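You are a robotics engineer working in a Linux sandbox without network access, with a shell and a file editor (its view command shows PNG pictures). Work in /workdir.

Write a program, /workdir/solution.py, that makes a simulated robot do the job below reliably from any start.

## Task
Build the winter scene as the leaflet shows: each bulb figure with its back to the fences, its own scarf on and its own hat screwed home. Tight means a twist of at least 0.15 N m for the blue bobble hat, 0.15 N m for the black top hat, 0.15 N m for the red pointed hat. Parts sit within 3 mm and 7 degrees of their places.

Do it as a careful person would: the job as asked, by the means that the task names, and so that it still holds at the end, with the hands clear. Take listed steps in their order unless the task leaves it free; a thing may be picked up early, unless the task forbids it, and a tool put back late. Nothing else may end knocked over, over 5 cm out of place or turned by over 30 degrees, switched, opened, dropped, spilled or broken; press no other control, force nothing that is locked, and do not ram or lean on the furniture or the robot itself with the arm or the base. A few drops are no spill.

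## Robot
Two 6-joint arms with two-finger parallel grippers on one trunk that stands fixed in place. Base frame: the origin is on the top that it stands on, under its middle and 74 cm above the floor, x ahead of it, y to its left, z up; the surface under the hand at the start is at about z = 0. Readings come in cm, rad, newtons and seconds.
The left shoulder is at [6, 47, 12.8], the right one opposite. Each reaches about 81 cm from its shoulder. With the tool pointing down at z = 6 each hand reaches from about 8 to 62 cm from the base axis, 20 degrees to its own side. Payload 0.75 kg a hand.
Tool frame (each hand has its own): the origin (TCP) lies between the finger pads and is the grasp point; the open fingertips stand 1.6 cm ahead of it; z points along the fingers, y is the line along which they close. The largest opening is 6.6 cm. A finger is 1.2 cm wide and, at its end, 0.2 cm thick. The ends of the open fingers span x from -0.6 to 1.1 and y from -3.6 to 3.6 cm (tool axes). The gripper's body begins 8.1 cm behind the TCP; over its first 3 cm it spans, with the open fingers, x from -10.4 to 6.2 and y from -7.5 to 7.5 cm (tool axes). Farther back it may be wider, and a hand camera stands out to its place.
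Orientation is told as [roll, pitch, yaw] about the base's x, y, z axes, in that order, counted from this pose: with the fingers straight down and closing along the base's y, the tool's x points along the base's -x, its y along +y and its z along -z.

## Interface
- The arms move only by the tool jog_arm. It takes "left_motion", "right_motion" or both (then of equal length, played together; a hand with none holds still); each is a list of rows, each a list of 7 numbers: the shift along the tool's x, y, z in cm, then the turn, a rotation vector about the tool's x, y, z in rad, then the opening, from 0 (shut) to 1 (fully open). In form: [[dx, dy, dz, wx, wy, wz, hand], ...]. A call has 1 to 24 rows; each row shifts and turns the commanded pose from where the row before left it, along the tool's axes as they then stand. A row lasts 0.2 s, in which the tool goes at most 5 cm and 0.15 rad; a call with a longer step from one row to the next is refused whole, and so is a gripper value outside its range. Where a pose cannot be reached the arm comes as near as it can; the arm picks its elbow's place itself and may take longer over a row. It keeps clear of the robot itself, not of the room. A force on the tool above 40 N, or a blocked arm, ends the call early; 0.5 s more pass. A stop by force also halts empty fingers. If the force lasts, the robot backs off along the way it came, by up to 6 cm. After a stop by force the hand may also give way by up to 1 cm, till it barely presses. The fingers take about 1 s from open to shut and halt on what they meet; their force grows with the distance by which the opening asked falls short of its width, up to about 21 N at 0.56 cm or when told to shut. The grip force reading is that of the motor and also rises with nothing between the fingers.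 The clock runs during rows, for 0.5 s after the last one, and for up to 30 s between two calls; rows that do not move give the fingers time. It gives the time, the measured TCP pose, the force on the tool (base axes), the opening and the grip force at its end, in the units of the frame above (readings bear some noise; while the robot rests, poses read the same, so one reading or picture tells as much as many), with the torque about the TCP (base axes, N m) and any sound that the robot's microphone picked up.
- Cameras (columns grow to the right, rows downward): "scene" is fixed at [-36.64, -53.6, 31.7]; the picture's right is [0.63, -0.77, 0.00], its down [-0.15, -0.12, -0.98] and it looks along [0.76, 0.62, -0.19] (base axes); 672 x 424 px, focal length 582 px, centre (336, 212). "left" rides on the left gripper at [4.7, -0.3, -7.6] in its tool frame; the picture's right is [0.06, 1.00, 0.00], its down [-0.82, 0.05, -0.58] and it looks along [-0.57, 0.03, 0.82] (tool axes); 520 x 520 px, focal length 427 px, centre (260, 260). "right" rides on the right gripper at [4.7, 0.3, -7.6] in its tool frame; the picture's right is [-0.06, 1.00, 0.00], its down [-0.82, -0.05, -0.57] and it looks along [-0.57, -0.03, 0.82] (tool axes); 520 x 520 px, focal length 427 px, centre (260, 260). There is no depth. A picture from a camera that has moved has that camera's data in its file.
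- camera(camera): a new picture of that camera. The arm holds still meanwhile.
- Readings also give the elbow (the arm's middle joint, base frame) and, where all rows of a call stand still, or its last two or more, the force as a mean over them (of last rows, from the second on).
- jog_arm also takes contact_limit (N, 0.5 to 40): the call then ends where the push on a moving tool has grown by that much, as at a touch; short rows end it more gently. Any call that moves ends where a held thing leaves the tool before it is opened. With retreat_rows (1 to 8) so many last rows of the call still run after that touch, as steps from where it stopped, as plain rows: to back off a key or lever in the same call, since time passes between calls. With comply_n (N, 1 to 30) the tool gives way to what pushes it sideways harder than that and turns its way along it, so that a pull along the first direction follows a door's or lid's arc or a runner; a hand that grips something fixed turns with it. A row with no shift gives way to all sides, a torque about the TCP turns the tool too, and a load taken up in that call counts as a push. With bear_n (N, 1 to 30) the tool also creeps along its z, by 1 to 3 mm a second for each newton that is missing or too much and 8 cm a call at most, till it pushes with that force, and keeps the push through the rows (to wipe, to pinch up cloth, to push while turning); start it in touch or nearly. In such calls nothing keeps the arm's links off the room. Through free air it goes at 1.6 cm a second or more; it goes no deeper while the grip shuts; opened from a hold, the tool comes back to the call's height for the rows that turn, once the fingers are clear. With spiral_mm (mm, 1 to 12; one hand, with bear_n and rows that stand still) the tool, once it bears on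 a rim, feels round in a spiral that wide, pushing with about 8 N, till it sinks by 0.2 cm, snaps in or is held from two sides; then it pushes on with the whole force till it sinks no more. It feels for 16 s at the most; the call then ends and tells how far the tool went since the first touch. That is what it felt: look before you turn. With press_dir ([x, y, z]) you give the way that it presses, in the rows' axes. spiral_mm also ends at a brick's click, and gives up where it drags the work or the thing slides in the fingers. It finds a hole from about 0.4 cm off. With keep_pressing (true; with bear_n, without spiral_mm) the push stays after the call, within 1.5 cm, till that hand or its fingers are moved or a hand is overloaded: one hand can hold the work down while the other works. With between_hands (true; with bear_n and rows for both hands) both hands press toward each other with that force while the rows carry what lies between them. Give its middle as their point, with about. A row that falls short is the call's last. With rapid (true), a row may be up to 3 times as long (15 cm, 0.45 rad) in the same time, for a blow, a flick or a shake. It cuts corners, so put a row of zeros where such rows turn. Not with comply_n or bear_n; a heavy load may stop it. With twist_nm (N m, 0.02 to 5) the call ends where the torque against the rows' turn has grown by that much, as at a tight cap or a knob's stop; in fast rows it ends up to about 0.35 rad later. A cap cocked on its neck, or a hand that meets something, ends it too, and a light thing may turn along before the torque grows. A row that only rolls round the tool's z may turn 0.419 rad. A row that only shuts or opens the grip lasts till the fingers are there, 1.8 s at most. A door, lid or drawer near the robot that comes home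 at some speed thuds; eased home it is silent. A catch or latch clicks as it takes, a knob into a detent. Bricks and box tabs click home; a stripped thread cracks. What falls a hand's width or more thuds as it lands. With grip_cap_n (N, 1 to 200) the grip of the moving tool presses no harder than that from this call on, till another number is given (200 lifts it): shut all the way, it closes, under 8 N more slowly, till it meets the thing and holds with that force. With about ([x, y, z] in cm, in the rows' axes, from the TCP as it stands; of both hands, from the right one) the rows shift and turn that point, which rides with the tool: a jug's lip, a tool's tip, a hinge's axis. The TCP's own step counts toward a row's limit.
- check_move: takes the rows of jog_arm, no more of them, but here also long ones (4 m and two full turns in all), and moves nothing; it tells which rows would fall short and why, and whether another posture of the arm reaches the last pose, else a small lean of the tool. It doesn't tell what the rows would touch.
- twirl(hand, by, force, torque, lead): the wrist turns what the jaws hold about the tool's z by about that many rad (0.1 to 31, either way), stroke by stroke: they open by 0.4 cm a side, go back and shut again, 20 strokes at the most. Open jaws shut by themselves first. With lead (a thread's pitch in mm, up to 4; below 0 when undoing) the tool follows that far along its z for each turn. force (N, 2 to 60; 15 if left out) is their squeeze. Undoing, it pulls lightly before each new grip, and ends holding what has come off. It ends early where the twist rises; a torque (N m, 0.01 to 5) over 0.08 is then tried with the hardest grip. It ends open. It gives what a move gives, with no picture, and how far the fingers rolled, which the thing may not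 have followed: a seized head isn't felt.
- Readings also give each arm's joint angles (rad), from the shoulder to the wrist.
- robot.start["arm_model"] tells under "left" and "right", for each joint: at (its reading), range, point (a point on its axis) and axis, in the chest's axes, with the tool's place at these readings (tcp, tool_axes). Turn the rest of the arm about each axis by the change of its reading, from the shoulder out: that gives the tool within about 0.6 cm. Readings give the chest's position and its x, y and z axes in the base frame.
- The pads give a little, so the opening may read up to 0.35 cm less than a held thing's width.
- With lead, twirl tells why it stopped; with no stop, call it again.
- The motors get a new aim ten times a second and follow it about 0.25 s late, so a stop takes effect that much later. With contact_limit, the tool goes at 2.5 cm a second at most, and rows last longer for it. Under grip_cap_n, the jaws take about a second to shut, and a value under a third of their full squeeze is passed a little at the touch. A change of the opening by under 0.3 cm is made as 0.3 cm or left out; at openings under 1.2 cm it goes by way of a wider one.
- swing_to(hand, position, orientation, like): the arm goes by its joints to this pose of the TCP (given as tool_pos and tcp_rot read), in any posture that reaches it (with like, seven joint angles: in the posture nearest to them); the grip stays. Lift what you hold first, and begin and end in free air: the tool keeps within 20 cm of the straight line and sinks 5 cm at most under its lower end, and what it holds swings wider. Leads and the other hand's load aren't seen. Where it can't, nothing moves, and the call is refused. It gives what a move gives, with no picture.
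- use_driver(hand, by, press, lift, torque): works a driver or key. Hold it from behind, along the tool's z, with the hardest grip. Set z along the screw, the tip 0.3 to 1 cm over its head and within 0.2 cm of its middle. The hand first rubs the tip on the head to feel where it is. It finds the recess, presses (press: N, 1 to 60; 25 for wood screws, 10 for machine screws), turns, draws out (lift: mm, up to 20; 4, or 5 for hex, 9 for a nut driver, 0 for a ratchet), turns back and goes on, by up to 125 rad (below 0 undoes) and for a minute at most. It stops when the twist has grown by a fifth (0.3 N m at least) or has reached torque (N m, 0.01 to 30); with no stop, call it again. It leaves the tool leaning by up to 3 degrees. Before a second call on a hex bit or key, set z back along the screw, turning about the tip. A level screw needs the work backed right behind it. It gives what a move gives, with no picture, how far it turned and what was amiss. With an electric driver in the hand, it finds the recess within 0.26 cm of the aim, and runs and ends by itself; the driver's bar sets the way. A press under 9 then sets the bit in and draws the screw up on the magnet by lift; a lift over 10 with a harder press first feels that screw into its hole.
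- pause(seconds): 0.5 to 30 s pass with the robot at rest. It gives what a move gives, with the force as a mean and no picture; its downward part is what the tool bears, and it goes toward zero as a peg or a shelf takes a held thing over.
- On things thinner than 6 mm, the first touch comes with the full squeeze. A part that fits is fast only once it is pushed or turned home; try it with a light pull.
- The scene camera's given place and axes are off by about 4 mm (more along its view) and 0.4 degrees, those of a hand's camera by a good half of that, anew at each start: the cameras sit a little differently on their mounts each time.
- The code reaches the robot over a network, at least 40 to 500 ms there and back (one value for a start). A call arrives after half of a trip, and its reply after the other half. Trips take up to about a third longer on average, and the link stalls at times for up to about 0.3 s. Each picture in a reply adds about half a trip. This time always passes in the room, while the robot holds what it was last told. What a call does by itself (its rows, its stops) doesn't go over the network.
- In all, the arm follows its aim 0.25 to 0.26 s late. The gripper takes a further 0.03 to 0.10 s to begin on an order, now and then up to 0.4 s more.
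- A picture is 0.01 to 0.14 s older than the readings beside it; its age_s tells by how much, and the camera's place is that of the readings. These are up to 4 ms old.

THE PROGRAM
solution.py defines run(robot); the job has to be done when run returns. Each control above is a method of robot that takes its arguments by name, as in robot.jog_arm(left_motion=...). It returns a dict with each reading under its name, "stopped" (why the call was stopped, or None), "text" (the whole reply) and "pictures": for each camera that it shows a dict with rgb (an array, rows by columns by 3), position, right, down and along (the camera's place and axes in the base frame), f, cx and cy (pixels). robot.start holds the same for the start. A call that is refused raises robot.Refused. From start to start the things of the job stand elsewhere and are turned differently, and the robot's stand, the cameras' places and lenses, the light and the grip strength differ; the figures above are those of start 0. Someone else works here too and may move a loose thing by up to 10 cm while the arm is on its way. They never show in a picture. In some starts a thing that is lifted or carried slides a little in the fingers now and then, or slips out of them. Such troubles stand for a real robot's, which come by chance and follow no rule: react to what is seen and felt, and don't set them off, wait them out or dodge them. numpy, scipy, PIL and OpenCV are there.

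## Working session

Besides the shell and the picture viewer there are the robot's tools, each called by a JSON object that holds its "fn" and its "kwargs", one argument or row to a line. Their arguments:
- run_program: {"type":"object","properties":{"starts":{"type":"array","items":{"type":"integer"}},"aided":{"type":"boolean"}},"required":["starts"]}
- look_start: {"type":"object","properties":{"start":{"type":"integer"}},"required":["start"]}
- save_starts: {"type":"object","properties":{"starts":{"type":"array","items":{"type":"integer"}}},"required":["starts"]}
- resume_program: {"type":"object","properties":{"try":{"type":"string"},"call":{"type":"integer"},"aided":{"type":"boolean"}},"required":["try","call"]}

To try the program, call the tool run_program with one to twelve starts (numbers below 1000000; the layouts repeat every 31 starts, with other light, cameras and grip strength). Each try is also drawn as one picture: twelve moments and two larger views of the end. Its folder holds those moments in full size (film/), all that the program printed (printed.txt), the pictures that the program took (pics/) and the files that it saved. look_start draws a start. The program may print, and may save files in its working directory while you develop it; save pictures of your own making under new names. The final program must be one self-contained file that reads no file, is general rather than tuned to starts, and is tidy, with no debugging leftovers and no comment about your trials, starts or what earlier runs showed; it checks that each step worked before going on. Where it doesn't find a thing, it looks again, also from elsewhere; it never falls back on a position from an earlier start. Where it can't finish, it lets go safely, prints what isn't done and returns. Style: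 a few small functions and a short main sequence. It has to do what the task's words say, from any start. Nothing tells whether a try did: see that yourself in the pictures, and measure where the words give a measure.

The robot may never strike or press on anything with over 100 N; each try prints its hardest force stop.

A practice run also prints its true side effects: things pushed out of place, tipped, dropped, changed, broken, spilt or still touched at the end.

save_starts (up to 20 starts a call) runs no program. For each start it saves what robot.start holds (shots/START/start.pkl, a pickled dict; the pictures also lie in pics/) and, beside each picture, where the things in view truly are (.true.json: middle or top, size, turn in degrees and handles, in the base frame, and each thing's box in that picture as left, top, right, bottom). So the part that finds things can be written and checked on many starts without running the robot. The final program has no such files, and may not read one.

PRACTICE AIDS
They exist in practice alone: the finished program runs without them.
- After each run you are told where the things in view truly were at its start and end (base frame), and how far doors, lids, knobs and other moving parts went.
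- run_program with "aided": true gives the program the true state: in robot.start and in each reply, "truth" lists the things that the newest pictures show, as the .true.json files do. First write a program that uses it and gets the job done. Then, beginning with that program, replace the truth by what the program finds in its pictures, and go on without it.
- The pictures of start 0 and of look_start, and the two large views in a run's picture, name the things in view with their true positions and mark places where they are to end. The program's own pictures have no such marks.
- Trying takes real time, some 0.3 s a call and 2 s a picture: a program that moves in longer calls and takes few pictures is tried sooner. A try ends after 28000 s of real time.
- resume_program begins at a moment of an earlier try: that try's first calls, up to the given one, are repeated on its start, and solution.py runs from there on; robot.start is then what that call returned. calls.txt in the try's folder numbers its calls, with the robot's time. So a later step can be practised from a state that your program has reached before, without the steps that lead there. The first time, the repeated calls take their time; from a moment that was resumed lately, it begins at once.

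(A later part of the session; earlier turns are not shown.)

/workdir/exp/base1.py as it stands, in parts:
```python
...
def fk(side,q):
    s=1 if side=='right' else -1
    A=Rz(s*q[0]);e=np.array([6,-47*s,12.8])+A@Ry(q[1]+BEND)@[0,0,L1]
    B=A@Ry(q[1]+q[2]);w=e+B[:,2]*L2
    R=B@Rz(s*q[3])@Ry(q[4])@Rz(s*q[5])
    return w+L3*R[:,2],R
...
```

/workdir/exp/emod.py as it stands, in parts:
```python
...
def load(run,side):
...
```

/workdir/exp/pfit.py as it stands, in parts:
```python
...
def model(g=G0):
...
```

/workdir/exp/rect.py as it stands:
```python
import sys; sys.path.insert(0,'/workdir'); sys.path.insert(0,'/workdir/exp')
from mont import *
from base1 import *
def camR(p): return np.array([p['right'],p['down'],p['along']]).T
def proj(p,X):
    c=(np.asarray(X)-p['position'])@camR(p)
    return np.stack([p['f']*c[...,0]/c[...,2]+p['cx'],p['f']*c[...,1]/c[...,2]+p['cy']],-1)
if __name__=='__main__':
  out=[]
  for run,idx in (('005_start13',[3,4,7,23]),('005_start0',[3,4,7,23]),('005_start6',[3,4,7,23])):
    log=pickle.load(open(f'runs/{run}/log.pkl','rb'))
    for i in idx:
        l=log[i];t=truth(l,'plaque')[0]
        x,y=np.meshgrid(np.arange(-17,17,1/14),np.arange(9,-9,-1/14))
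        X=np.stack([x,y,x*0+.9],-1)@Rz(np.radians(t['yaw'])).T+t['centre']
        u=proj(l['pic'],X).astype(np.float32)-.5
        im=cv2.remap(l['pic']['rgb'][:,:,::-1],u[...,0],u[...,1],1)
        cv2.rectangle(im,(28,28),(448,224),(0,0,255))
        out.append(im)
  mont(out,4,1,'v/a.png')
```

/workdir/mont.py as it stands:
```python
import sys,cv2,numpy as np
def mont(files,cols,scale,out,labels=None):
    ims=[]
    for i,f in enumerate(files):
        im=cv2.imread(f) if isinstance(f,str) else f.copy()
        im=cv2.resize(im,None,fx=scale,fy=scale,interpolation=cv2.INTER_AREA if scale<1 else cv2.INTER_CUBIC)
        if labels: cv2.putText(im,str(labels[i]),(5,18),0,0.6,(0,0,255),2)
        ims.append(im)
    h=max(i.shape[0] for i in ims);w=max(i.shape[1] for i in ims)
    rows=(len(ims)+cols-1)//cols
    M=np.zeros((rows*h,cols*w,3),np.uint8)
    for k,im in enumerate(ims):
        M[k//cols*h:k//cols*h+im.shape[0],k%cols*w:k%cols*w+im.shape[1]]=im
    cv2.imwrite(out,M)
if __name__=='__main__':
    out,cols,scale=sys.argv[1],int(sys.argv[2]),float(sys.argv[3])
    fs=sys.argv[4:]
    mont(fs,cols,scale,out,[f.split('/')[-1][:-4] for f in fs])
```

```bash
cd /workdir; mkdir -p src; cat > src/a_geom.py <<'E'
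"""Builds the winter scene: figures, scarves, hats, fences and trees, in the leaflet's order.

Lengths are in cm and angles in rad. A pose is a 4 x 4 matrix; a part's own z is its upright axis.
"""
import itertools
from dataclasses import dataclass, field

import cv2
import numpy as np
from scipy.optimize import least_squares
from scipy.spatial.transform import Rotation

DEG = np.pi / 180
UP = np.array([0.0, 0.0, 1.0])
FINGERS_DOWN = np.diag([-1.0, 1.0, -1.0])


class Trouble(Exception):
    """A step did not work; the caller looks again and retries, or gives up safely."""


# ---------------------------------------------------------------- geometry

def rot_x(a):
    c, s = np.cos(a), np.sin(a)
    return np.array([[1.0, 0, 0], [0, c, -s], [0, s, c]])


def rot_y(a):
    c, s = np.cos(a), np.sin(a)
    return np.array([[c, 0, s], [0, 1.0, 0], [-s, 0, c]])


def rot_z(a):
    c, s = np.cos(a), np.sin(a)
    return np.array([[c, -s, 0], [s, c, 0], [0, 0, 1.0]])


def rot(vector):
    return cv2.Rodrigues(np.array(vector, float))[0]


def rot_vector(R):
    return Rotation.from_matrix(R).as_rotvec()


def pose(R=np.eye(3), p=(0, 0, 0)):
    T = np.eye(4)
    T[:3, :3], T[:3, 3] = R, p
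    return T


def shift(x=0.0, y=0.0, z=0.0):
    return pose(p=(x, y, z))


def inv(T):
    return pose(T[:3, :3].T, -T[:3, :3].T @ T[:3, 3])


def carry(T, points):
    """Points given in the frame T, told in the frame that T is given in."""
    return np.asarray(points) @ T[:3, :3].T + T[:3, 3]


def nudged(T, step):
    """T after a small turn (step[:3]) and shift (step[3:]) in its own axes."""
    return T @ pose(rot(step[:3]), step[3:])


def step_between(A, B):
    D = inv(A) @ B
    return np.r_[rot_vector(D[:3, :3]), D[:3, 3]]


def unit(v):
    return v / np.maximum(np.linalg.norm(v, axis=-1, keepdims=True), 1e-9)


def length(v):
    return np.linalg.norm(v, axis=-1)


def wrap(angle, period=2 * np.pi):
    return (angle + period / 2) % period - period / 2


def heading(T):
    return np.arctan2(T[1, 0], T[0, 0])


def lean(T):
    return np.arccos(np.clip(T[2, 2], -1, 1))


def grid(*axes):
    return np.stack(np.meshgrid(*axes, indexing="ij"), -1).reshape(-1, len(axes))


def hand_axes(yaw, pitch=0.0, roll=0.0):
    """Tool axes; with a negative pitch the fingers point out along the yaw."""
    return rot_z(yaw) @ rot_y(pitch) @ rot_x(roll) @ FINGERS_DOWN


class Chain:
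    """Kinematics of one arm: waist, shoulder, elbow and a wrist whose three axes meet."""

    def __init__(self, model, chest):
        points, at = np.array(model["point"]), model["at"]
        upper = points[3] - points[1]
        self.sign = model["axis"][0][2]
        self.shoulder = points[1] + chest
        self.upper, self.fore = length(upper), length(points[5] - points[3])
        self.hand = length(model["tcp"] - points[5])
        self.crook = np.arctan2(length(upper[:2]), upper[2]) * np.sign(upper[0]) - at[1]
        self.low, self.high = np.delete(model["range"], 2, axis=0).T

    def links(self, q):
        """Elbow, wrist and tool pose."""
        waist = rot_z(self.sign * q[0])
        elbow = self.shoulder + waist @ rot_y(q[1] + self.crook)[:, 2] * self.upper
        fore = waist @ rot_y(q[1] + q[2])
        wrist = elbow + fore[:, 2] * self.fore
        R = fore @ rot_z(self.sign * q[3]) @ rot_y(q[4]) @ rot_z(self.sign * q[5])
        return elbow, wrist, pose(R, wrist + R[:, 2] * self.hand)

    def tool(self, q):
        return self.links(q)[2]

    def solve(self, T):
        """Joint angles for a tool pose, with the elbow up and the wrist bent downward."""
        w = T[:3, 3] - T[:3, 2] * self.hand - self.shoulder
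        cos = (w @ w - self.upper ** 2 - self.fore ** 2) / (2 * self.upper * self.fore)
        bend = np.arccos(np.clip(cos, -1, 1))
        tip = np.arctan2(np.hypot(w[0], w[1]), w[2])
        tip -= np.arctan2(self.fore * np.sin(bend), self.upper + self.fore * np.cos(bend))
        waist = np.arctan2(w[1], w[0])
        M = (rot_z(waist) @ rot_y(tip + bend)).T @ T[:3, :3]
        return np.array([self.sign * waist, tip - self.crook, bend + self.crook,
                         self.sign * np.arctan2(M[1, 2], M[0, 2]), np.arccos(np.clip(M[2, 2], -1, 1)),
                         self.sign * np.arctan2(M[2, 1], -M[2, 0])])

    def slack(self, q):
        """How far the joints are from their ends, a straight elbow and a straight wrist."""
        return min((q - self.low).min(), (self.high - q).min(), q[2] - self.crook - 0.2, q[4] - 0.2)
E
cat > src/b_arm.py <<'E'


# ---------------------------------------------------------------- arm

OPENING = 6.6
FRICTION_LAG = np.array([0.3, 0.55, 0.6, 0.25, 0.25, 0.45]) * DEG


class Arm:
    """One arm. Outside this class joint angles and poses are true ones, that is, calibrated."""

    def __init__(self, robot, side):
        self.robot, self.side, self.reply = robot, side, robot.start
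        self.chain = Chain(robot.start["arm_model"][side], np.array(robot.start["chest position"]))
        self.mount = inv(self.read_pose()) @ camera_pose(robot.start["pictures"][side])
        self.offsets, self.mount_error = np.zeros(6), np.zeros(6)
        self.lag = np.array([-FRICTION_LAG, FRICTION_LAG])
        self.aim, self.opening = self.read_pose(), self.width
        self.load = self.grip = None

    def read(self, name):
        return np.array(self.reply[f"{self.side}_{name}"])

    def read_pose(self):
        return pose(Rotation.from_euler("xyz", self.read("tcp_rot")).as_matrix() @ FINGERS_DOWN,
                    self.read("tool_pos"))

    @property
    def width(self):
        return float(self.read("grip_width"))

    @property
    def q(self):
        return self.chain.solve(self.read_pose()) + self.offsets

    @property
    def tool(self):
        return self.chain.tool(self.q)

    @property
    def lens(self):
        """The camera's pose in the tool frame."""
        return nudged(self.mount, self.mount_error)

    def reach(self, T):
        """Joint angles for a tool pose, or None where the arm does not get there with ease."""
        q = self.chain.solve(T)
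        return q if self.chain.slack(q - self.offsets) > 0.04 else None

    def jog(self, steps, **options):
        """Plays steps of the aim (turn, shift); returns whether they all ran as asked."""
        for first in range(0, len(steps), 24):
            part = steps[first:first + 24]
            rows = [[*map(float, s[3:]), *map(float, s[:3]), self.opening / OPENING] for s in part]
            self.reply = self.robot.jog_arm(**{f"{self.side}_motion": rows}, **options)
            for step in part:
                self.aim = nudged(self.aim, step)
            if self.reply["stopped"] or "out of reach" in self.reply["text"]:
                self.forget_aim()
                return False
        return True

    def forget_aim(self):
        self.aim = self.read_pose()
        self.lag = np.array([-FRICTION_LAG, FRICTION_LAG])

    def steps_through(self, aims, pace):
        """Row steps that take the aim through these joint angles, none longer than the pace."""
        steps, here = [], self.aim
        start = self.chain.solve(here)
        for end in aims:
            for count in itertools.count(1):
                poses = [here] + [self.chain.tool(start + (end - start) * (k + 1) / count) for k in range(count)]
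                leg = np.array([step_between(a, b) for a, b in zip(poses, poses[1:])])
                if length(leg[:, :3]).max() < 0.145 and length(leg[:, 3:]).max() < pace:
                    break
            steps += list(leg)
            start, here = end, poses[-1]
        return steps

    def follow(self, path, pace=3.5, **options):
        """Follows a path of joint angles, each joint's aim leading by what its friction takes."""
        before, aims = self.q, []
        lead = np.clip(self.chain.solve(self.aim) + self.offsets - before, *self.lag)
        for q in path:
            moving = np.abs(q - before) > 0.04 * DEG
            lead = np.where(moving, np.where(q > before, self.lag[1], self.lag[0]), lead)
            aims.append(q - self.offsets + lead)
            before = np.where(moving, q, before)
        return self.jog(self.steps_through(aims, pace), **options)

    def settle(self, T, within=0.06, point=(0, 0, 0)):
        """Brings a point of the tool to where the pose T has it, learning the friction as it goes."""
        goal = self.chain.solve(T)
        for _ in range(10):
            before = self.q
            miss = step_between(self.tool @ shift(*point), T @ shift(*point))
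            if length(miss[3:]) < within and length(miss[:3]) < within / 8:
                return
            if not self.follow([goal]):
                raise Trouble(f"the {self.side} arm was stopped")
            for j in np.flatnonzero(np.abs(goal - before) > 0.04 * DEG):
                self.lag[int(goal[j] > before[j]), j] += 0.7 * (goal - self.q)[j]
            middle = self.lag.mean(0)
            self.lag = middle + np.outer([-1, 1], np.clip(self.lag[1] - middle, 0.3 * FRICTION_LAG, 2 * FRICTION_LAG))

    def set_opening(self, width, **options):
        self.opening = float(np.clip(width, 0, OPENING))
        self.jog([np.zeros(6)], **options)

    def picture(self):
        shot = self.robot.camera(camera=self.side)["pictures"][self.side]
        return View(self, shot)
E
cat > src/c_view.py <<'E'


# ---------------------------------------------------------------- pictures

def camera_pose(shot):
    axes = np.array([shot["right"], shot["down"], shot["along"]], float).T
    return pose(Rotation.from_matrix(axes).as_matrix(), shot["position"])


class View:
    """A hand camera's picture, with the calibrated pose that it was taken from."""

    def __init__(self, arm, shot):
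        self.arm, self.width, self.rgb = arm, arm.width, shot["rgb"]
        self.f, self.centre = shot["f"], np.array([shot["cx"], shot["cy"]]) - 0.5
        self.q_read = arm.chain.solve(camera_pose(shot) @ inv(arm.mount))
        self.image = cv2.GaussianBlur(self.rgb.astype(np.float32), (0, 0), 0.7)
        self.place()

    def place(self):
        self.tool = self.arm.chain.tool(self.q_read + self.arm.offsets)
        self.pose = self.tool @ self.arm.lens

    @property
    def eye(self):
        return self.pose[:3, 3]

    def pixels(self, points):
        c = (points - self.eye) @ self.pose[:3, :3]
        return self.f * c[..., :2] / np.maximum(c[..., 2:], 0.5) + self.centre


def sample(image, pixels, outside=np.nan):
    """The image's values at pixel positions of any shape."""
    flat = np.clip(pixels.reshape(-1, 2), -9, 9999).astype(np.float32)
    padded = np.pad(flat, ((0, -len(flat) % 1024 or 1024), (0, 0))).reshape(-1, 1024, 2)
    values = cv2.remap(image, padded, None, cv2.INTER_LINEAR, borderValue=(outside,) * 4)
    return values.reshape((-1,) + image.shape[2:])[:len(flat)].reshape(pixels.shape[:-1] + image.shape[2:])
E
cat > build.sh <<'E'
#!/bin/bash
# usage: build.sh [dev files...]  -> solution.py
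cd /workdir; cat src/[a-y]_*.py "$@" > solution.py; python3 -c "import ast;ast.parse(open('solution.py').read())"; wc -l solution.py
E
chmod +x build.sh
cat > exp/t_close.py <<'E'

import pickle,sys
def run(robot):
    sys.stdout=open('out.txt','w');np.set_printoptions(precision=2,suppress=True,linewidth=170)
    L,R=Arm(robot,'left'),Arm(robot,'right');log=[]
    def go(a,p,Rm):
        q=a.reach(pose(Rm,p))
        if q is None: print('no',p);return False
        ok=a.follow([q])
        if not ok: print('short',p,a.reply['text'][-200:])
        return True
    def pic(a,tag):
        r=robot.camera(camera=a.side)
        log.append(dict(tag=tag,side=a.side,pic=r['pictures'][a.side],truth=r['truth'],read={k:v for k,v in a.reply.items() if k not in('truth','text','pictures')}))
    def view(a,t,dist,Rm,tag,row=200):
        d=unit(np.array([-.57,0,.82])+np.array([-.82,0,-.57])*(row-260)/427)
        if go(a,np.array(t)-Rm@(d*dist+[4.7,0,-7.6]),Rm):pic(a,tag)
    go(L,[26,38,28],hand_axes(0));go(R,[26,-38,28],hand_axes(0))
    pl=[t for t in robot.start['truth'] if 'plaque' in t['name']][0]['centre']
    rng=np.random.default_rng(0)
    for a,y in((L,38),(R,-38)):
        s=np.sign(y)
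        for yaw,pitch,dx,dy in((0,20,0,0),(-60,-10,0,0),(-90,20,-3,0),(-130,10,0,0),(-30,30,3,0),(60,25,0,3),(-90,-20,0,0),(140,10,0,3)):
            view(a,np.array(pl)+[dx,dy*s,0],30,hand_axes(s*yaw*DEG,pitch*DEG),'cal')
        errs=[]
        for k in range(10):
            T=pose(hand_axes(rng.uniform(-1,1),rng.uniform(-.2,.2)),[30+rng.uniform(-3,3),s*4+rng.uniform(-3,3),18+rng.uniform(-3,3)])
            t0=a.reply['time_s'];a.follow([a.reach(T)]);e0=step_between(a.tool,T);t1=a.reply['time_s'];a.settle(T);e1=step_between(a.tool,T);t2=a.reply['time_s']
            T2=shift(z=-1.5)@T;a.follow([a.reach(shift(z=-z)@T) for z in(.5,1,1.5)]);e2=step_between(a.tool,T2)
            print(e0[3:],e1[3:],'n',round((t2-t1)/.95),'down',e2[3:],(a.lag/DEG).ravel() if k%3==0 else '')
        go(a,[26,y,28],hand_axes(0))
    # gripper close-ups
    go(R,[30,-8,16],hand_axes(0))
    for yaw in(0,45,90,135,180,-90):
        go(R,[30,-8,16],hand_axes(yaw*DEG))
        for w in(6.6,1.0):
            if w<6 and yaw not in(0,90):continue
            R.set_opening(w)
            view(L,[30,-8,24],32,hand_axes(-80*DEG,-45*DEG),'grip',row=230);log[-1]['other']={k:v for k,v in R.reply.items() if k not in('truth','text','pictures')}
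        R.set_opening(6.6)
    go(L,[26,38,28],hand_axes(0))
    go(R,[30,-8,22],hand_axes(0))
    for w in(6.6,5,3.5,2,1,0):
        R.set_opening(w);pic(R,'fingers')
    pickle.dump(log,open('log.pkl','wb'));pickle.dump({k:v for k,v in robot.start.items()},open('start.pkl','wb'));sys.stdout.flush()
E
./build.sh exp/t_close.py
```

```text
341 solution.py
```

{"fn": "run_program", "kwargs": {
  "starts": [13],
  "aided": true
}}

```text
start 13: the program crashed; ended at 0 s after 1 calls; force stops 0; side effects: none; picture: runs/007_start13/film.png
truly, at the start (base frame, cm): pale blue plaque middle [32.7, 6.9, 0.9], turned 0.0 degrees; penguin bulb middle [44.0, 37.5, 6.6], turned -90.0 degrees; yellow scarf ring middle [31.1, -29.7, 2.0], turned 86.0 degrees; snowman bulb middle [44.0, 30.0, 6.6], turned 0.0 degrees; red scarf ring middle [32.2, -14.2, 2.0], turned 86.0 degrees; elf bulb middle [44.0, 45.0, 6.6], turned -90.0 degrees; purple scarf ring middle [31.6, -21.9, 2.0], turned 86.0 degrees; wooden fir tree middle [35.0, 45.5, 5.7], turned 90.0 degrees; craft stick fence middle [28.0, 43.5, 4.0], turned -90.0 degrees; wooden fir tree middle [35.0, 29.5, 5.7], turned 90.0 degrees; craft stick fence middle [28.0, 31.5, 4.0], turned -90.0 degrees; blue bobble hat middle [24.4, -11.9, 2.9], turned 71.0 degrees; black top hat middle [48.0, -31.9, 2.5], turned 65.0 degrees; red pointed hat middle [38.6, -32.4, 2.2], turned -29.0 degrees; hat board middle [37.6, -22.4, 0.8], turned -94.0 degrees; figure board middle [37.0, 37.5, 1.2], turned -90.0 degrees
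truly, at the end (base frame, cm): pale blue plaque middle [32.7, 6.9, 0.9], turned 0.0 degrees; penguin bulb middle [44.0, 37.5, 6.6], turned -90.0 degrees; yellow scarf ring middle [31.1, -29.7, 2.0], turned 86.0 degrees; snowman bulb middle [44.0, 30.0, 6.6], turned 0.0 degrees; red scarf ring middle [32.2, -14.2, 2.0], turned 86.0 degrees; elf bulb middle [44.0, 45.0, 6.6], turned -90.0 degrees; purple scarf ring middle [31.6, -21.9, 2.0], turned 86.0 degrees; wooden fir tree middle [35.0, 45.5, 5.7], turned 90.0 degrees; craft stick fence middle [28.0, 43.5, 4.0], turned -90.0 degrees; wooden fir tree middle [35.0, 29.5, 5.7], turned 90.0 degrees; craft stick fence middle [28.0, 31.5, 4.0], turned -90.0 degrees; blue bobble hat middle [24.4, -11.9, 2.9], turned 71.0 degrees; black top hat middle [48.0, -31.9, 2.5], turned 65.0 degrees; red pointed hat middle [38.6, -32.4, 2.2], turned -29.0 degrees; hat board middle [37.6, -22.4, 0.8], turned -94.0 degrees; figure board middle [37.0, 37.5, 1.2], turned -90.0 degrees
Traceback (most recent call last):
  File "solution.py", line 314, in run
    go(L,[26,38,28],hand_axes(0));go(R,[26,-38,28],hand_axes(0))
    ~~^^^^^^^^^^^^^^^^^^^^^^^^^^^
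  File "solution.py", line 305, in go
    ok=a.follow([q])
  File "solution.py", line 235, in follow
    return self.jog(self.steps_through(aims, pace), **options)
           ~~~~~~~~^^^^^^^^^^^^^^^^^^^^^^^^^^^^^^^^^^^^^^^^^^^
  File "solution.py", line 200, in jog
    self.reply = self.robot.jog_arm(**{f"{self.side}_motion": rows}, **options)
                 ~~~~~~~~~~~~~~~~~~^^^^^^^^^^^^^^^^^^^^^^^^^^^^^^^^^^^^^^^^^^^^
Refused: 1.0015151515151517 is not a number from 0 to 1
```

```bash
cd /workdir; D=runs/$(ls runs | tail -1); cat $D/out.txt; python3 - $D <<'E'
from mont import *
import pickle
log=pickle.load(open(sys.argv[1]+'/log.pkl','rb'))
ims=[l['pic']['rgb'][::-1,::-1,::-1].copy() for l in log if l['tag']!='cal']
mont(ims,5,.8,'v/a.png',list(range(len(ims))))
E
```

```text
Traceback (most recent call last):
  File "<stdin>", line 3, in <module>
FileNotFoundError: [Errno 2] No such file or directory: 'runs/007_start13/log.pkl'
```

View /workdir/v/a.png

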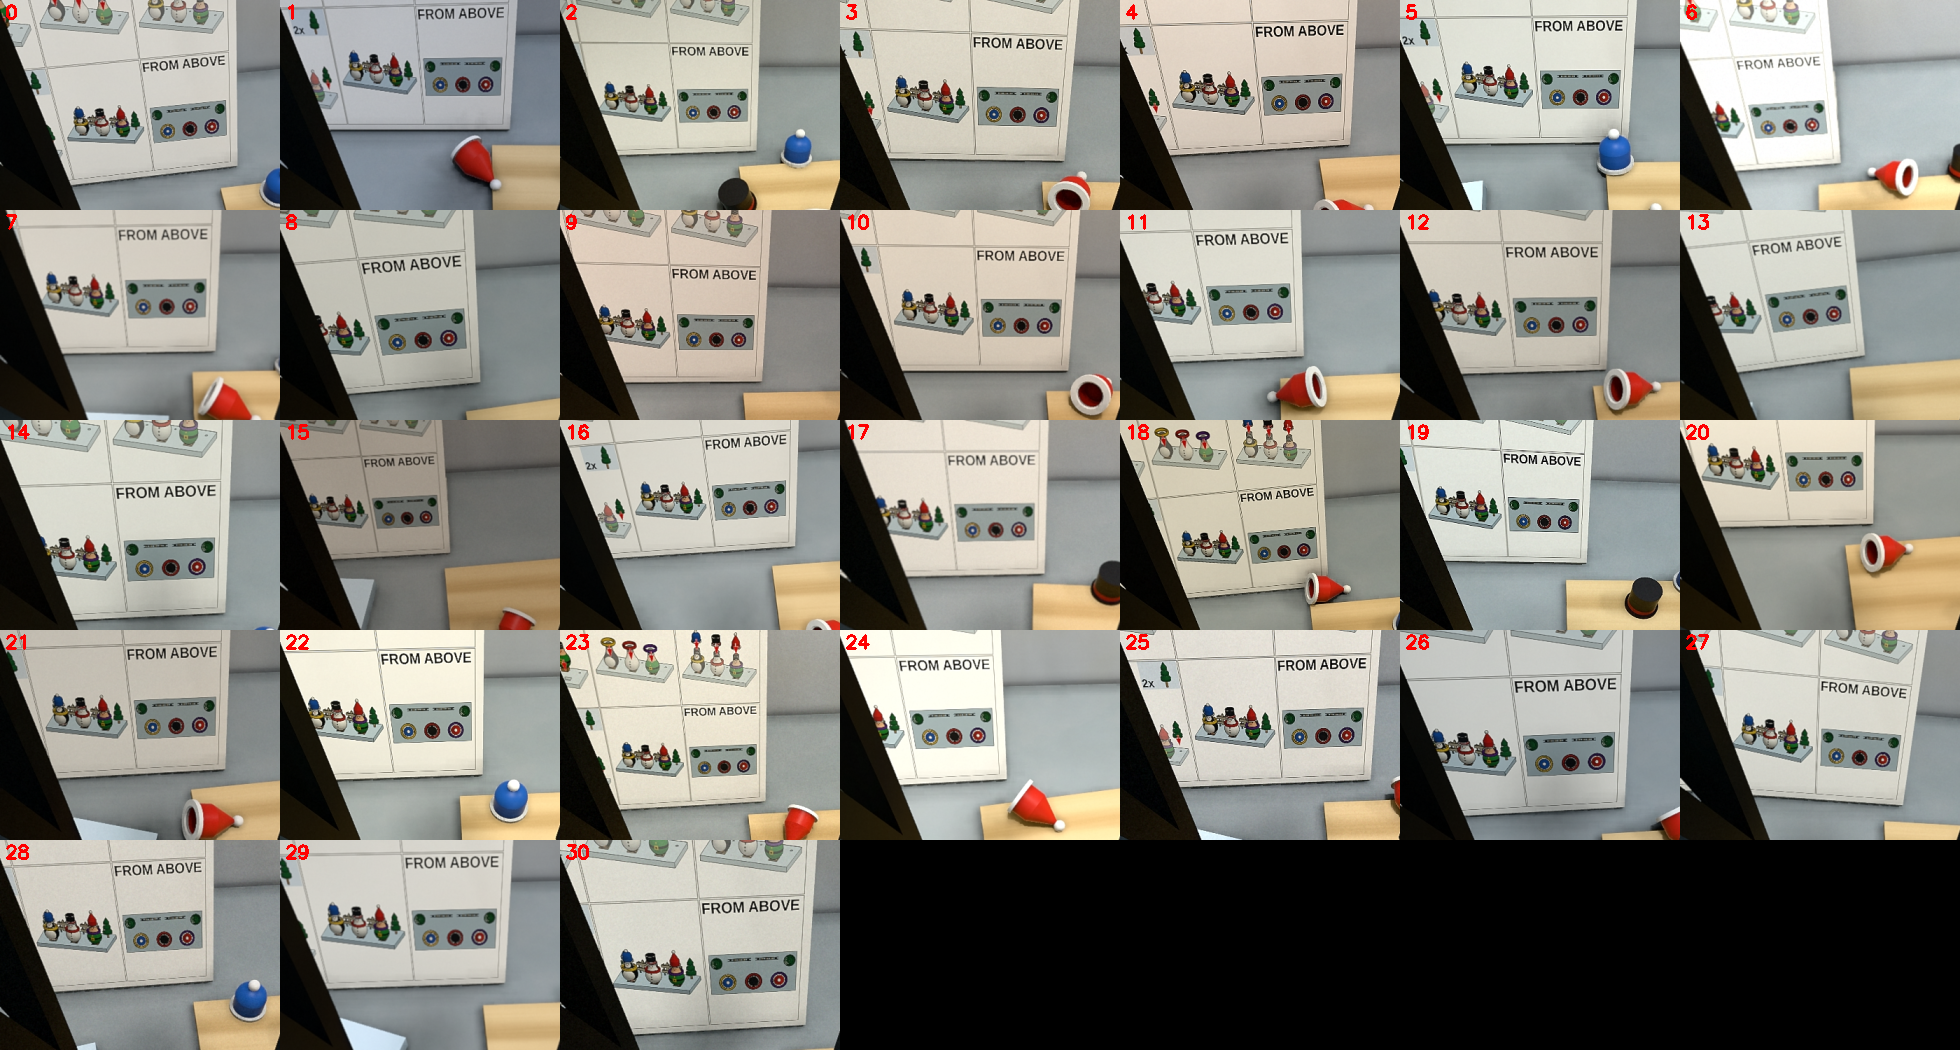

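```bash
cd /workdir; sed -i 's/self.aim, self.opening = self.read_pose(), self.width/self.aim, self.opening = self.read_pose(), min(self.width, OPENING)/' src/b_arm.py; ./build.sh exp/t_close.py
```

```text
341 solution.py
```

{"fn": "run_program", "kwargs": {
  "starts": [13],
  "aided": true
}}

```text
start 13: the program crashed; ended at 220 s after 187 calls; force stops 0; side effects: none; picture: runs/008_start13/film.png
truly, at the start (base frame, cm): pale blue plaque middle [32.7, 6.9, 0.9], turned 0.0 degrees; penguin bulb middle [44.0, 37.5, 6.6], turned -90.0 degrees; yellow scarf ring middle [31.1, -29.7, 2.0], turned 86.0 degrees; snowman bulb middle [44.0, 30.0, 6.6], turned 0.0 degrees; red scarf ring middle [32.2, -14.2, 2.0], turned 86.0 degrees; elf bulb middle [44.0, 45.0, 6.6], turned -90.0 degrees; purple scarf ring middle [31.6, -21.9, 2.0], turned 86.0 degrees; wooden fir tree middle [35.0, 45.5, 5.7], turned 90.0 degrees; craft stick fence middle [28.0, 43.5, 4.0], turned -90.0 degrees; wooden fir tree middle [35.0, 29.5, 5.7], turned 90.0 degrees; craft stick fence middle [28.0, 31.5, 4.0], turned -90.0 degrees; blue bobble hat middle [24.4, -11.9, 2.9], turned 71.0 degrees; black top hat middle [48.0, -31.9, 2.5], turned 65.0 degrees; red pointed hat middle [38.6, -32.4, 2.2], turned -29.0 degrees; hat board middle [37.6, -22.4, 0.8], turned -94.0 degrees; figure board middle [37.0, 37.5, 1.2], turned -90.0 degrees
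truly, at the end (base frame, cm): pale blue plaque middle [32.7, 6.9, 0.9], turned 0.0 degrees; penguin bulb middle [44.0, 37.5, 6.6], turned -90.0 degrees; yellow scarf ring middle [31.1, -29.7, 2.0], turned 86.0 degrees; snowman bulb middle [44.0, 30.0, 6.6], turned 0.0 degrees; red scarf ring middle [32.2, -14.2, 2.0], turned 86.0 degrees; elf bulb middle [44.0, 45.0, 6.6], turned -90.0 degrees; purple scarf ring middle [31.6, -21.9, 2.0], turned 86.0 degrees; wooden fir tree middle [35.0, 45.5, 5.7], turned 90.0 degrees; craft stick fence middle [28.0, 43.5, 4.0], turned -90.0 degrees; wooden fir tree middle [35.0, 29.5, 5.7], turned 90.0 degrees; craft stick fence middle [28.0, 31.5, 4.0], turned -90.0 degrees; blue bobble hat middle [24.4, -11.9, 2.9], turned 71.0 degrees; black top hat middle [48.0, -31.9, 2.5], turned 65.0 degrees; red pointed hat middle [38.6, -32.4, 2.2], turned -29.0 degrees; hat board middle [37.6, -22.4, 0.8], turned -94.0 degrees; figure board middle [37.0, 37.5, 1.2], turned -90.0 degrees
Traceback (most recent call last):
  File "solution.py", line 324, in run
    t0=a.reply['time_s'];a.follow([a.reach(T)]);e0=step_between(a.tool,T);t1=a.reply['time_s'];a.settle(T);e1=step_between(a.tool,T);t2=a.reply['time_s']
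                         ~~~~~~~~^^^^^^^^^^^^^^
  File "solution.py", line 231, in follow
    moving = np.abs(q - before) > 0.04 * DEG
                    ~~^~~~~~~~
TypeError: unsupported operand type(s) for -: 'NoneType' and 'float'
```

```bash
cd /workdir; D=runs/$(ls runs | tail -1); cat $D/out.txt; python3 - $D <<'E'
from mont import *
import pickle
log=pickle.load(open(sys.argv[1]+'/log.pkl','rb'))
ims=[l['pic']['rgb'][::-1,::-1,::-1].copy() for l in log if l['tag']!='cal']
mont(ims,5,.8,'v/a.png',list(range(len(ims))))
E
```

```text
no [37.38  5.93 21.92]
[ 0.04  0.07 -0.28] [ 0.01  0.09 -0.09] n 9 down [-0.13 -0.   -0.09] [-0.66 -1.42  0.24  0.29 -0.5  -0.3   0.17  0.11  0.75  0.7  -0.35  0.08]
[ 0.2   0.02 -0.22] [-0.05 -0.03 -0.01] n 3 down [ 0.03  0.06 -0.04] 
[-0.24 -0.02 -0.04] [ 0.11 -0.05 -0.1 ] n 10 down [-0.09  0.18 -0.03] 
[-0.01  0.05  0.04] [-0.04  0.01 -0.26] n 9 down [ 0.05 -0.04  0.09] [-0.52 -1.84  0.67  0.27 -0.69 -0.36  0.15 -0.38  1.26  0.51 -0.32  0.31]
[-0.1  -0.12  0.15] [-0.02  0.05 -0.07] n 9 down [-0.06  0.01 -0.41] 
[ 0.28 -0.02  0.07] [-0.    0.01 -0.05] n 3 down [0.02 0.03 0.  ] 
[-0.18 -0.02  0.21] [0.03 0.03 0.16] n 10 down [-0.13  0.02 -0.06] [-0.61 -1.16 -0.17  0.35 -0.31 -0.67  0.21  0.17  0.58  0.5  -0.16 -0.05]
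[ 0.18 -0.24 -0.11] [ 0.01 -0.03 -0.01] n 7 down [ 0.17 -0.03  0.12] 
[-0.14  0.14  0.01] [ 0.   -0.03  0.04] n 10 down [0.06 0.12 0.03] 
[-0.1   0.15 -0.07] [-0.02 -0.02 -0.  ] n 4 down [0.   0.   0.02] [-0.55 -1.77  0.17  0.4  -0.34 -0.17  0.12 -0.02  1.17  0.55 -0.19  0.11]
no [30.96  6.9  21.94]
no [29.7   5.16 21.94]
no [36.15  2.79 21.32]
no [37.38  7.87 21.92]
no [36.81  7.35 21.32]
[-0.04  0.17 -0.  ] [-0.1   0.15 -0.29] n 9 down [0.08 0.   0.03] [-0.35 -0.82 -0.19  0.1  -0.07 -0.26  0.35  0.6   0.17  0.25  0.08  0.21]
[ 0.04  0.07 -0.21] [ 0.05  0.01 -0.02] n 1 down [-0.04 -0.2   0.04] 
[-0.2   0.1  -0.09] [-0.01 -0.08  0.06] n 9 down [ 0.06 -0.01  0.28] 
[ 0.04  0.16 -0.13] [0.01 0.03 0.03] n 1 down [ 0.12 -0.17  0.33] [-0.37 -0.77 -0.36  0.02 -0.15 -0.19  0.44  0.4   0.04  0.17  0.26  0.08]
[ 0.13  0.06 -0.08] [ 0.03 -0.05 -0.01] n 6 down [ 0.01  0.14 -0.06] 
[-0.07 -0.02  0.13] [ 0.02 -0.01 -0.09] n 10 down [ 0.04  0.08 -0.14] 
[-0.1  -0.19 -0.09] [-0.01  0.02  0.01] n 4 down [-0.09 -0.01 -0.08] [-0.38 -1.33  0.36  0.05 -0.44 -0.38  0.37  0.02  1.05  0.2  -0.29  0.02]
[ 0.14  0.13 -0.11] [ 0.02  0.02 -0.04] n 6 down [-0.03  0.05  0.04] Traceback (most recent call last):
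  File "<stdin>", line 3, in <module>
FileNotFoundError: [Errno 2] No such file or directory: 'runs/008_start13/log.pkl'
```

```bash
cd /workdir; python3 - <<'E'
s=open('exp/t_close.py').read()
a=s.index("        errs=[]");b=s.index("        go(a,[26,y,28],hand_axes(0))\n    # gripper")
new='''        if a is L:
          def raw(aims,**k): a.jog(a.steps_through(aims,4.5),**k)
          def rq(): return a.chain.solve(a.read_pose())
          T=pose(hand_axes(-.5),[30,6,14]);a.follow([a.reach(T)]);q0=a.reach(T)
          B=FRICTION_LAG
          for name,amps in(('d1',[2,-1.8,1.6,-1.4,1.2,-1,.8,-.6,.4,-.2]),('d2',np.repeat([1.6,-1.45,1.3,-1.15,1,-.85,.7,-.5],2)),('d3',[(-1)**k*(3-k/8) for k in range(22)]),('d4',[(-1)**k*(1.8-k/16) for k in range(22)])):
            E=[];Q=[]
            for k in range(8):
                raw([q0+rng.uniform(-3,3,6)*DEG]);raw([q0]+[q0+B*x for x in amps]+[q0])
                E.append(step_between(a.chain.tool(q0),a.read_pose())[3:]);Q.append((rq()-q0)/DEG)
            print(name,'mean',np.mean(E,0),'sd',np.std(E,0),'q',np.mean(Q,0),np.std(Q,0),'F',a.read('force'))
          # one-sided approaches
          for name,far,n in(('big',3,1),('big slow',3,6),('small',1.6,1),('small slow',1.6,6)):
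            for sg in(1,-1):
              E=[];Q=[]
              for k in range(5):
                raw([q0-sg*far*DEG*rng.uniform(1,1.3,6)]*2+[q0-sg*far*DEG*(1-(i+1)/n) for i in range(n)])
                E.append(step_between(a.chain.tool(q0),a.read_pose())[3:]);Q.append((rq()-q0)/DEG)
              print(name,sg,'sd',np.std(E,0),'q',np.mean(Q,0),np.std(Q,0))
          for k in range(6):
            a.reply=robot.pause(seconds=1);print('pause',(rq()-q0)/DEG)
          for k in range(14):
            raw([q0-(k+1)*.1*DEG]);print('ramp',(rq()-q0)/DEG)
'''
s=s[:a]+new+s[b:]
open('exp/t_close.py','w').write(s)
E
./build.sh exp/t_close.py
```

```text
358 solution.py
```

{"fn": "run_program", "kwargs": {
  "starts": [13],
  "aided": true
}}

```text
start 13: the program ran to its end; ended at 404 s after 210 calls; force stops 0; side effects: none; picture: runs/009_start13/film.png
truly, at the start (base frame, cm): pale blue plaque middle [32.7, 6.9, 0.9], turned 0.0 degrees; penguin bulb middle [44.0, 37.5, 6.6], turned -90.0 degrees; yellow scarf ring middle [31.1, -29.7, 2.0], turned 86.0 degrees; snowman bulb middle [44.0, 30.0, 6.6], turned 0.0 degrees; red scarf ring middle [32.2, -14.2, 2.0], turned 86.0 degrees; elf bulb middle [44.0, 45.0, 6.6], turned -90.0 degrees; purple scarf ring middle [31.6, -21.9, 2.0], turned 86.0 degrees; wooden fir tree middle [35.0, 45.5, 5.7], turned 90.0 degrees; craft stick fence middle [28.0, 43.5, 4.0], turned -90.0 degrees; wooden fir tree middle [35.0, 29.5, 5.7], turned 90.0 degrees; craft stick fence middle [28.0, 31.5, 4.0], turned -90.0 degrees; blue bobble hat middle [24.4, -11.9, 2.9], turned 71.0 degrees; black top hat middle [48.0, -31.9, 2.5], turned 65.0 degrees; red pointed hat middle [38.6, -32.4, 2.2], turned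 -29.0 degrees; hat board middle [37.6, -22.4, 0.8], turned -94.0 degrees; figure board middle [37.0, 37.5, 1.2], turned -90.0 degrees
truly, at the end (base frame, cm): pale blue plaque middle [32.7, 6.9, 0.9], turned 0.0 degrees; penguin bulb middle [44.0, 37.5, 6.6], turned -90.0 degrees; yellow scarf ring middle [31.1, -29.7, 2.0], turned 86.0 degrees; snowman bulb middle [44.0, 30.0, 6.6], turned 0.0 degrees; red scarf ring middle [32.2, -14.2, 2.0], turned 86.0 degrees; elf bulb middle [44.0, 45.0, 6.6], turned -90.0 degrees; purple scarf ring middle [31.6, -21.9, 2.0], turned 86.0 degrees; wooden fir tree middle [35.0, 45.5, 5.7], turned 90.0 degrees; craft stick fence middle [28.0, 43.5, 4.0], turned -90.0 degrees; wooden fir tree middle [35.0, 29.5, 5.7], turned 90.0 degrees; craft stick fence middle [28.0, 31.5, 4.0], turned -90.0 degrees; blue bobble hat middle [24.4, -11.9, 2.9], turned 71.0 degrees; black top hat middle [48.0, -31.9, 2.5], turned 65.0 degrees; red pointed hat middle [38.6, -32.4, 2.2], turned -29.0 degrees; hat board middle [37.6, -22.4, 0.8], turned -94.0 degrees; figure board middle [37.0, 37.5, 1.2], turned -90.0 degrees
```

```bash
cd /workdir; D=runs/$(ls runs | tail -1); cat $D/out.txt; python3 - $D <<'E'
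from mont import *
import pickle
log=pickle.load(open(sys.argv[1]+'/log.pkl','rb'))
ims=[l['pic']['rgb'][::-1,::-1,::-1].copy() for l in log if l['tag']!='cal']
mont(ims,5,.8,'v/a.png',list(range(len(ims))))
E
```

```text
no [37.38  5.93 21.92]
d1 mean [ 0.05 -0.01  0.35] sd [0.09 0.05 0.25] q [ 0.18  0.48 -0.09 -0.32  0.23  0.1 ] [0.1  0.23 0.26 0.05 0.28 0.11] F [-0.2  1.4  0.1]
d2 mean [-0.05 -0.04  0.3 ] sd [0.07 0.04 0.17] q [ 0.17  0.62 -0.41 -0.38  0.34  0.23] [0.08 0.16 0.18 0.1  0.23 0.16] F [-1.   0.6 -0.8]
d3 mean [ 0.08 -0.02  0.33] sd [0.07 0.07 0.15] q [ 0.21  0.45 -0.09 -0.33  0.29  0.15] [0.04 0.09 0.33 0.07 0.21 0.14] F [-1.  -0.5 -0.8]
d4 mean [-0.01 -0.06  0.29] sd [0.06 0.06 0.2 ] q [ 0.21  0.54 -0.3  -0.37  0.28  0.08] [0.07 0.21 0.15 0.05 0.22 0.04] F [ 2.2 -2.6 -1.9]
big 1 sd [0.17 0.12 0.06] q [-0.   -0.34 -0.86 -0.55  0.54 -0.09] [0.2  0.21 0.3  0.06 0.11 0.16]
big -1 sd [0.1  0.14 0.07] q [ 0.27  1.12  0.21 -0.21  0.75  0.37] [0.21 0.14 0.2  0.1  0.14 0.25]
big slow 1 sd [0.04 0.07 0.07] q [-0.1  -0.32 -0.61 -0.47  0.42  0.01] [0.13 0.07 0.16 0.17 0.15 0.11]
big slow -1 sd [0.03 0.08 0.05] q [ 0.45  1.4   0.03 -0.21  0.64  0.29] [0.09 0.1  0.23 0.07 0.19 0.09]
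small 1 sd [0.05 0.03 0.09] q [ 0.11 -0.22 -0.67 -0.43  0.22  0.03] [0.08 0.1  0.24 0.12 0.2  0.08]
small -1 sd [0.08 0.11 0.09] q [ 0.47  1.13  0.68 -0.22  0.43  0.46] [0.17 0.15 0.27 0.1  0.16 0.17]
small slow 1 sd [0.04 0.05 0.04] q [-0.16 -0.19 -0.49 -0.41  0.2  -0.02] [0.11 0.1  0.13 0.16 0.2  0.11]
small slow -1 sd [0.03 0.03 0.05] q [ 0.43  1.36  0.27 -0.24  0.43  0.17] [0.08 0.06 0.02 0.12 0.08 0.1 ]
pause [ 0.44  1.27  0.33 -0.26  0.3   0.17]
pause [ 0.41  1.34  0.13 -0.26  0.43  0.14]
pause [ 0.37  1.28  0.12 -0.19  0.39  0.09]
pause [ 0.4   1.26  0.07 -0.25  0.36  0.13]
pause [ 0.39  1.19  0.09 -0.26  0.28  0.18]
pause [ 0.35  1.18 -0.03 -0.26  0.41  0.14]
ramp [ 0.32  1.21 -0.12 -0.46  0.25  0.03]
ramp [ 0.3   1.16 -0.1  -0.46  0.28  0.01]
ramp [ 0.13  1.17 -0.25 -0.47  0.09 -0.16]
ramp [ 0.15  1.03 -0.31 -0.75  0.06 -0.22]
ramp [-0.08  1.02 -0.5  -0.74  0.04 -0.21]
ramp [-0.11  0.79 -0.51 -0.8  -0.28 -0.35]
ramp [-0.1   0.75 -0.75 -1.05 -0.18 -0.42]
ramp [-0.33  0.58 -0.92 -0.96 -0.5  -0.78]
ramp [-0.38  0.38 -0.84 -1.1  -0.62 -0.81]
ramp [-0.49  0.29 -0.98 -1.12 -0.65 -0.81]
ramp [-0.51  0.31 -1.24 -1.27 -0.79 -0.93]
ramp [-0.7   0.34 -1.35 -1.41 -0.96 -1.1 ]
ramp [-0.85  0.25 -1.37 -1.46 -0.83 -1.01]
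ramp [-0.91  0.12 -1.36 -1.69 -0.9  -1.26]
no [30.96  6.9  21.94]
no [29.7   5.16 21.94]
no [36.15  2.79 21.32]
no [37.38  7.87 21.92]
no [36.81  7.35 21.32]
```

```bash
cd /workdir; python3 - <<'E'
import sys; sys.path.insert(0,'exp')
from emod import *
import base1
base1.L3=20.
np.set_printoptions(precision=3)
for r in('005_start6','005_start0'):
  for s in('left','right'):
    D=load(r,s)
    F=[base1.fk(s,d['q']) for d in D]
    print('cam vs joints',np.std([R.T@(d['pc']-p) for d,(p,R) in zip(D,F)],0),np.degrees(np.std([Rot.from_matrix(R.T@d['Rc']@(F[0][1].T@D[0]['Rc']).T).as_rotvec() for d,(p,R) in zip(D,F)],0)),
     'tool vs joints',np.std([(d['p']-p) for d,(p,R) in zip(D,F)],0),np.degrees(np.std([Rot.from_matrix(R.T@d['R']).as_rotvec() for d,(p,R) in zip(D,F)],0)))
print(np.array([d['q'] for d in D[:6]])/ (2*np.pi/4096))
E
```

```text
cam vs joints [0.045 0.054 0.044] [0.087 0.122 0.131] tool vs joints [0.034 0.021 0.037] [0.071 0.042 0.06 ]
cam vs joints [0.105 0.087 0.058] [0.11  0.073 0.177] tool vs joints [0.031 0.018 0.038] [0.049 0.06  0.06 ]
cam vs joints [0.067 0.045 0.049] [0.152 0.142 0.128] tool vs joints [0.031 0.023 0.034] [0.048 0.054 0.048]
cam vs joints [0.098 0.101 0.055] [0.088 0.097 0.171] tool vs joints [0.037 0.024 0.034] [0.053 0.054 0.049]
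[[ 471.323  121.905 1031.956  297.918  795.316 -636.253]
 [ 704.051  166.234  887.234  206.     745.12  1561.297]
 [ 870.285  297.918  653.202  -73.665 1127.785  609.525]
 [ 770.544  247.07   737.297 -131.032  937.43  -719.044]
 [ 732.734   33.247 1039.778  108.215  597.139 1595.196]
 [ 767.937  267.278  677.975  -30.639 1046.949   29.335]]
```

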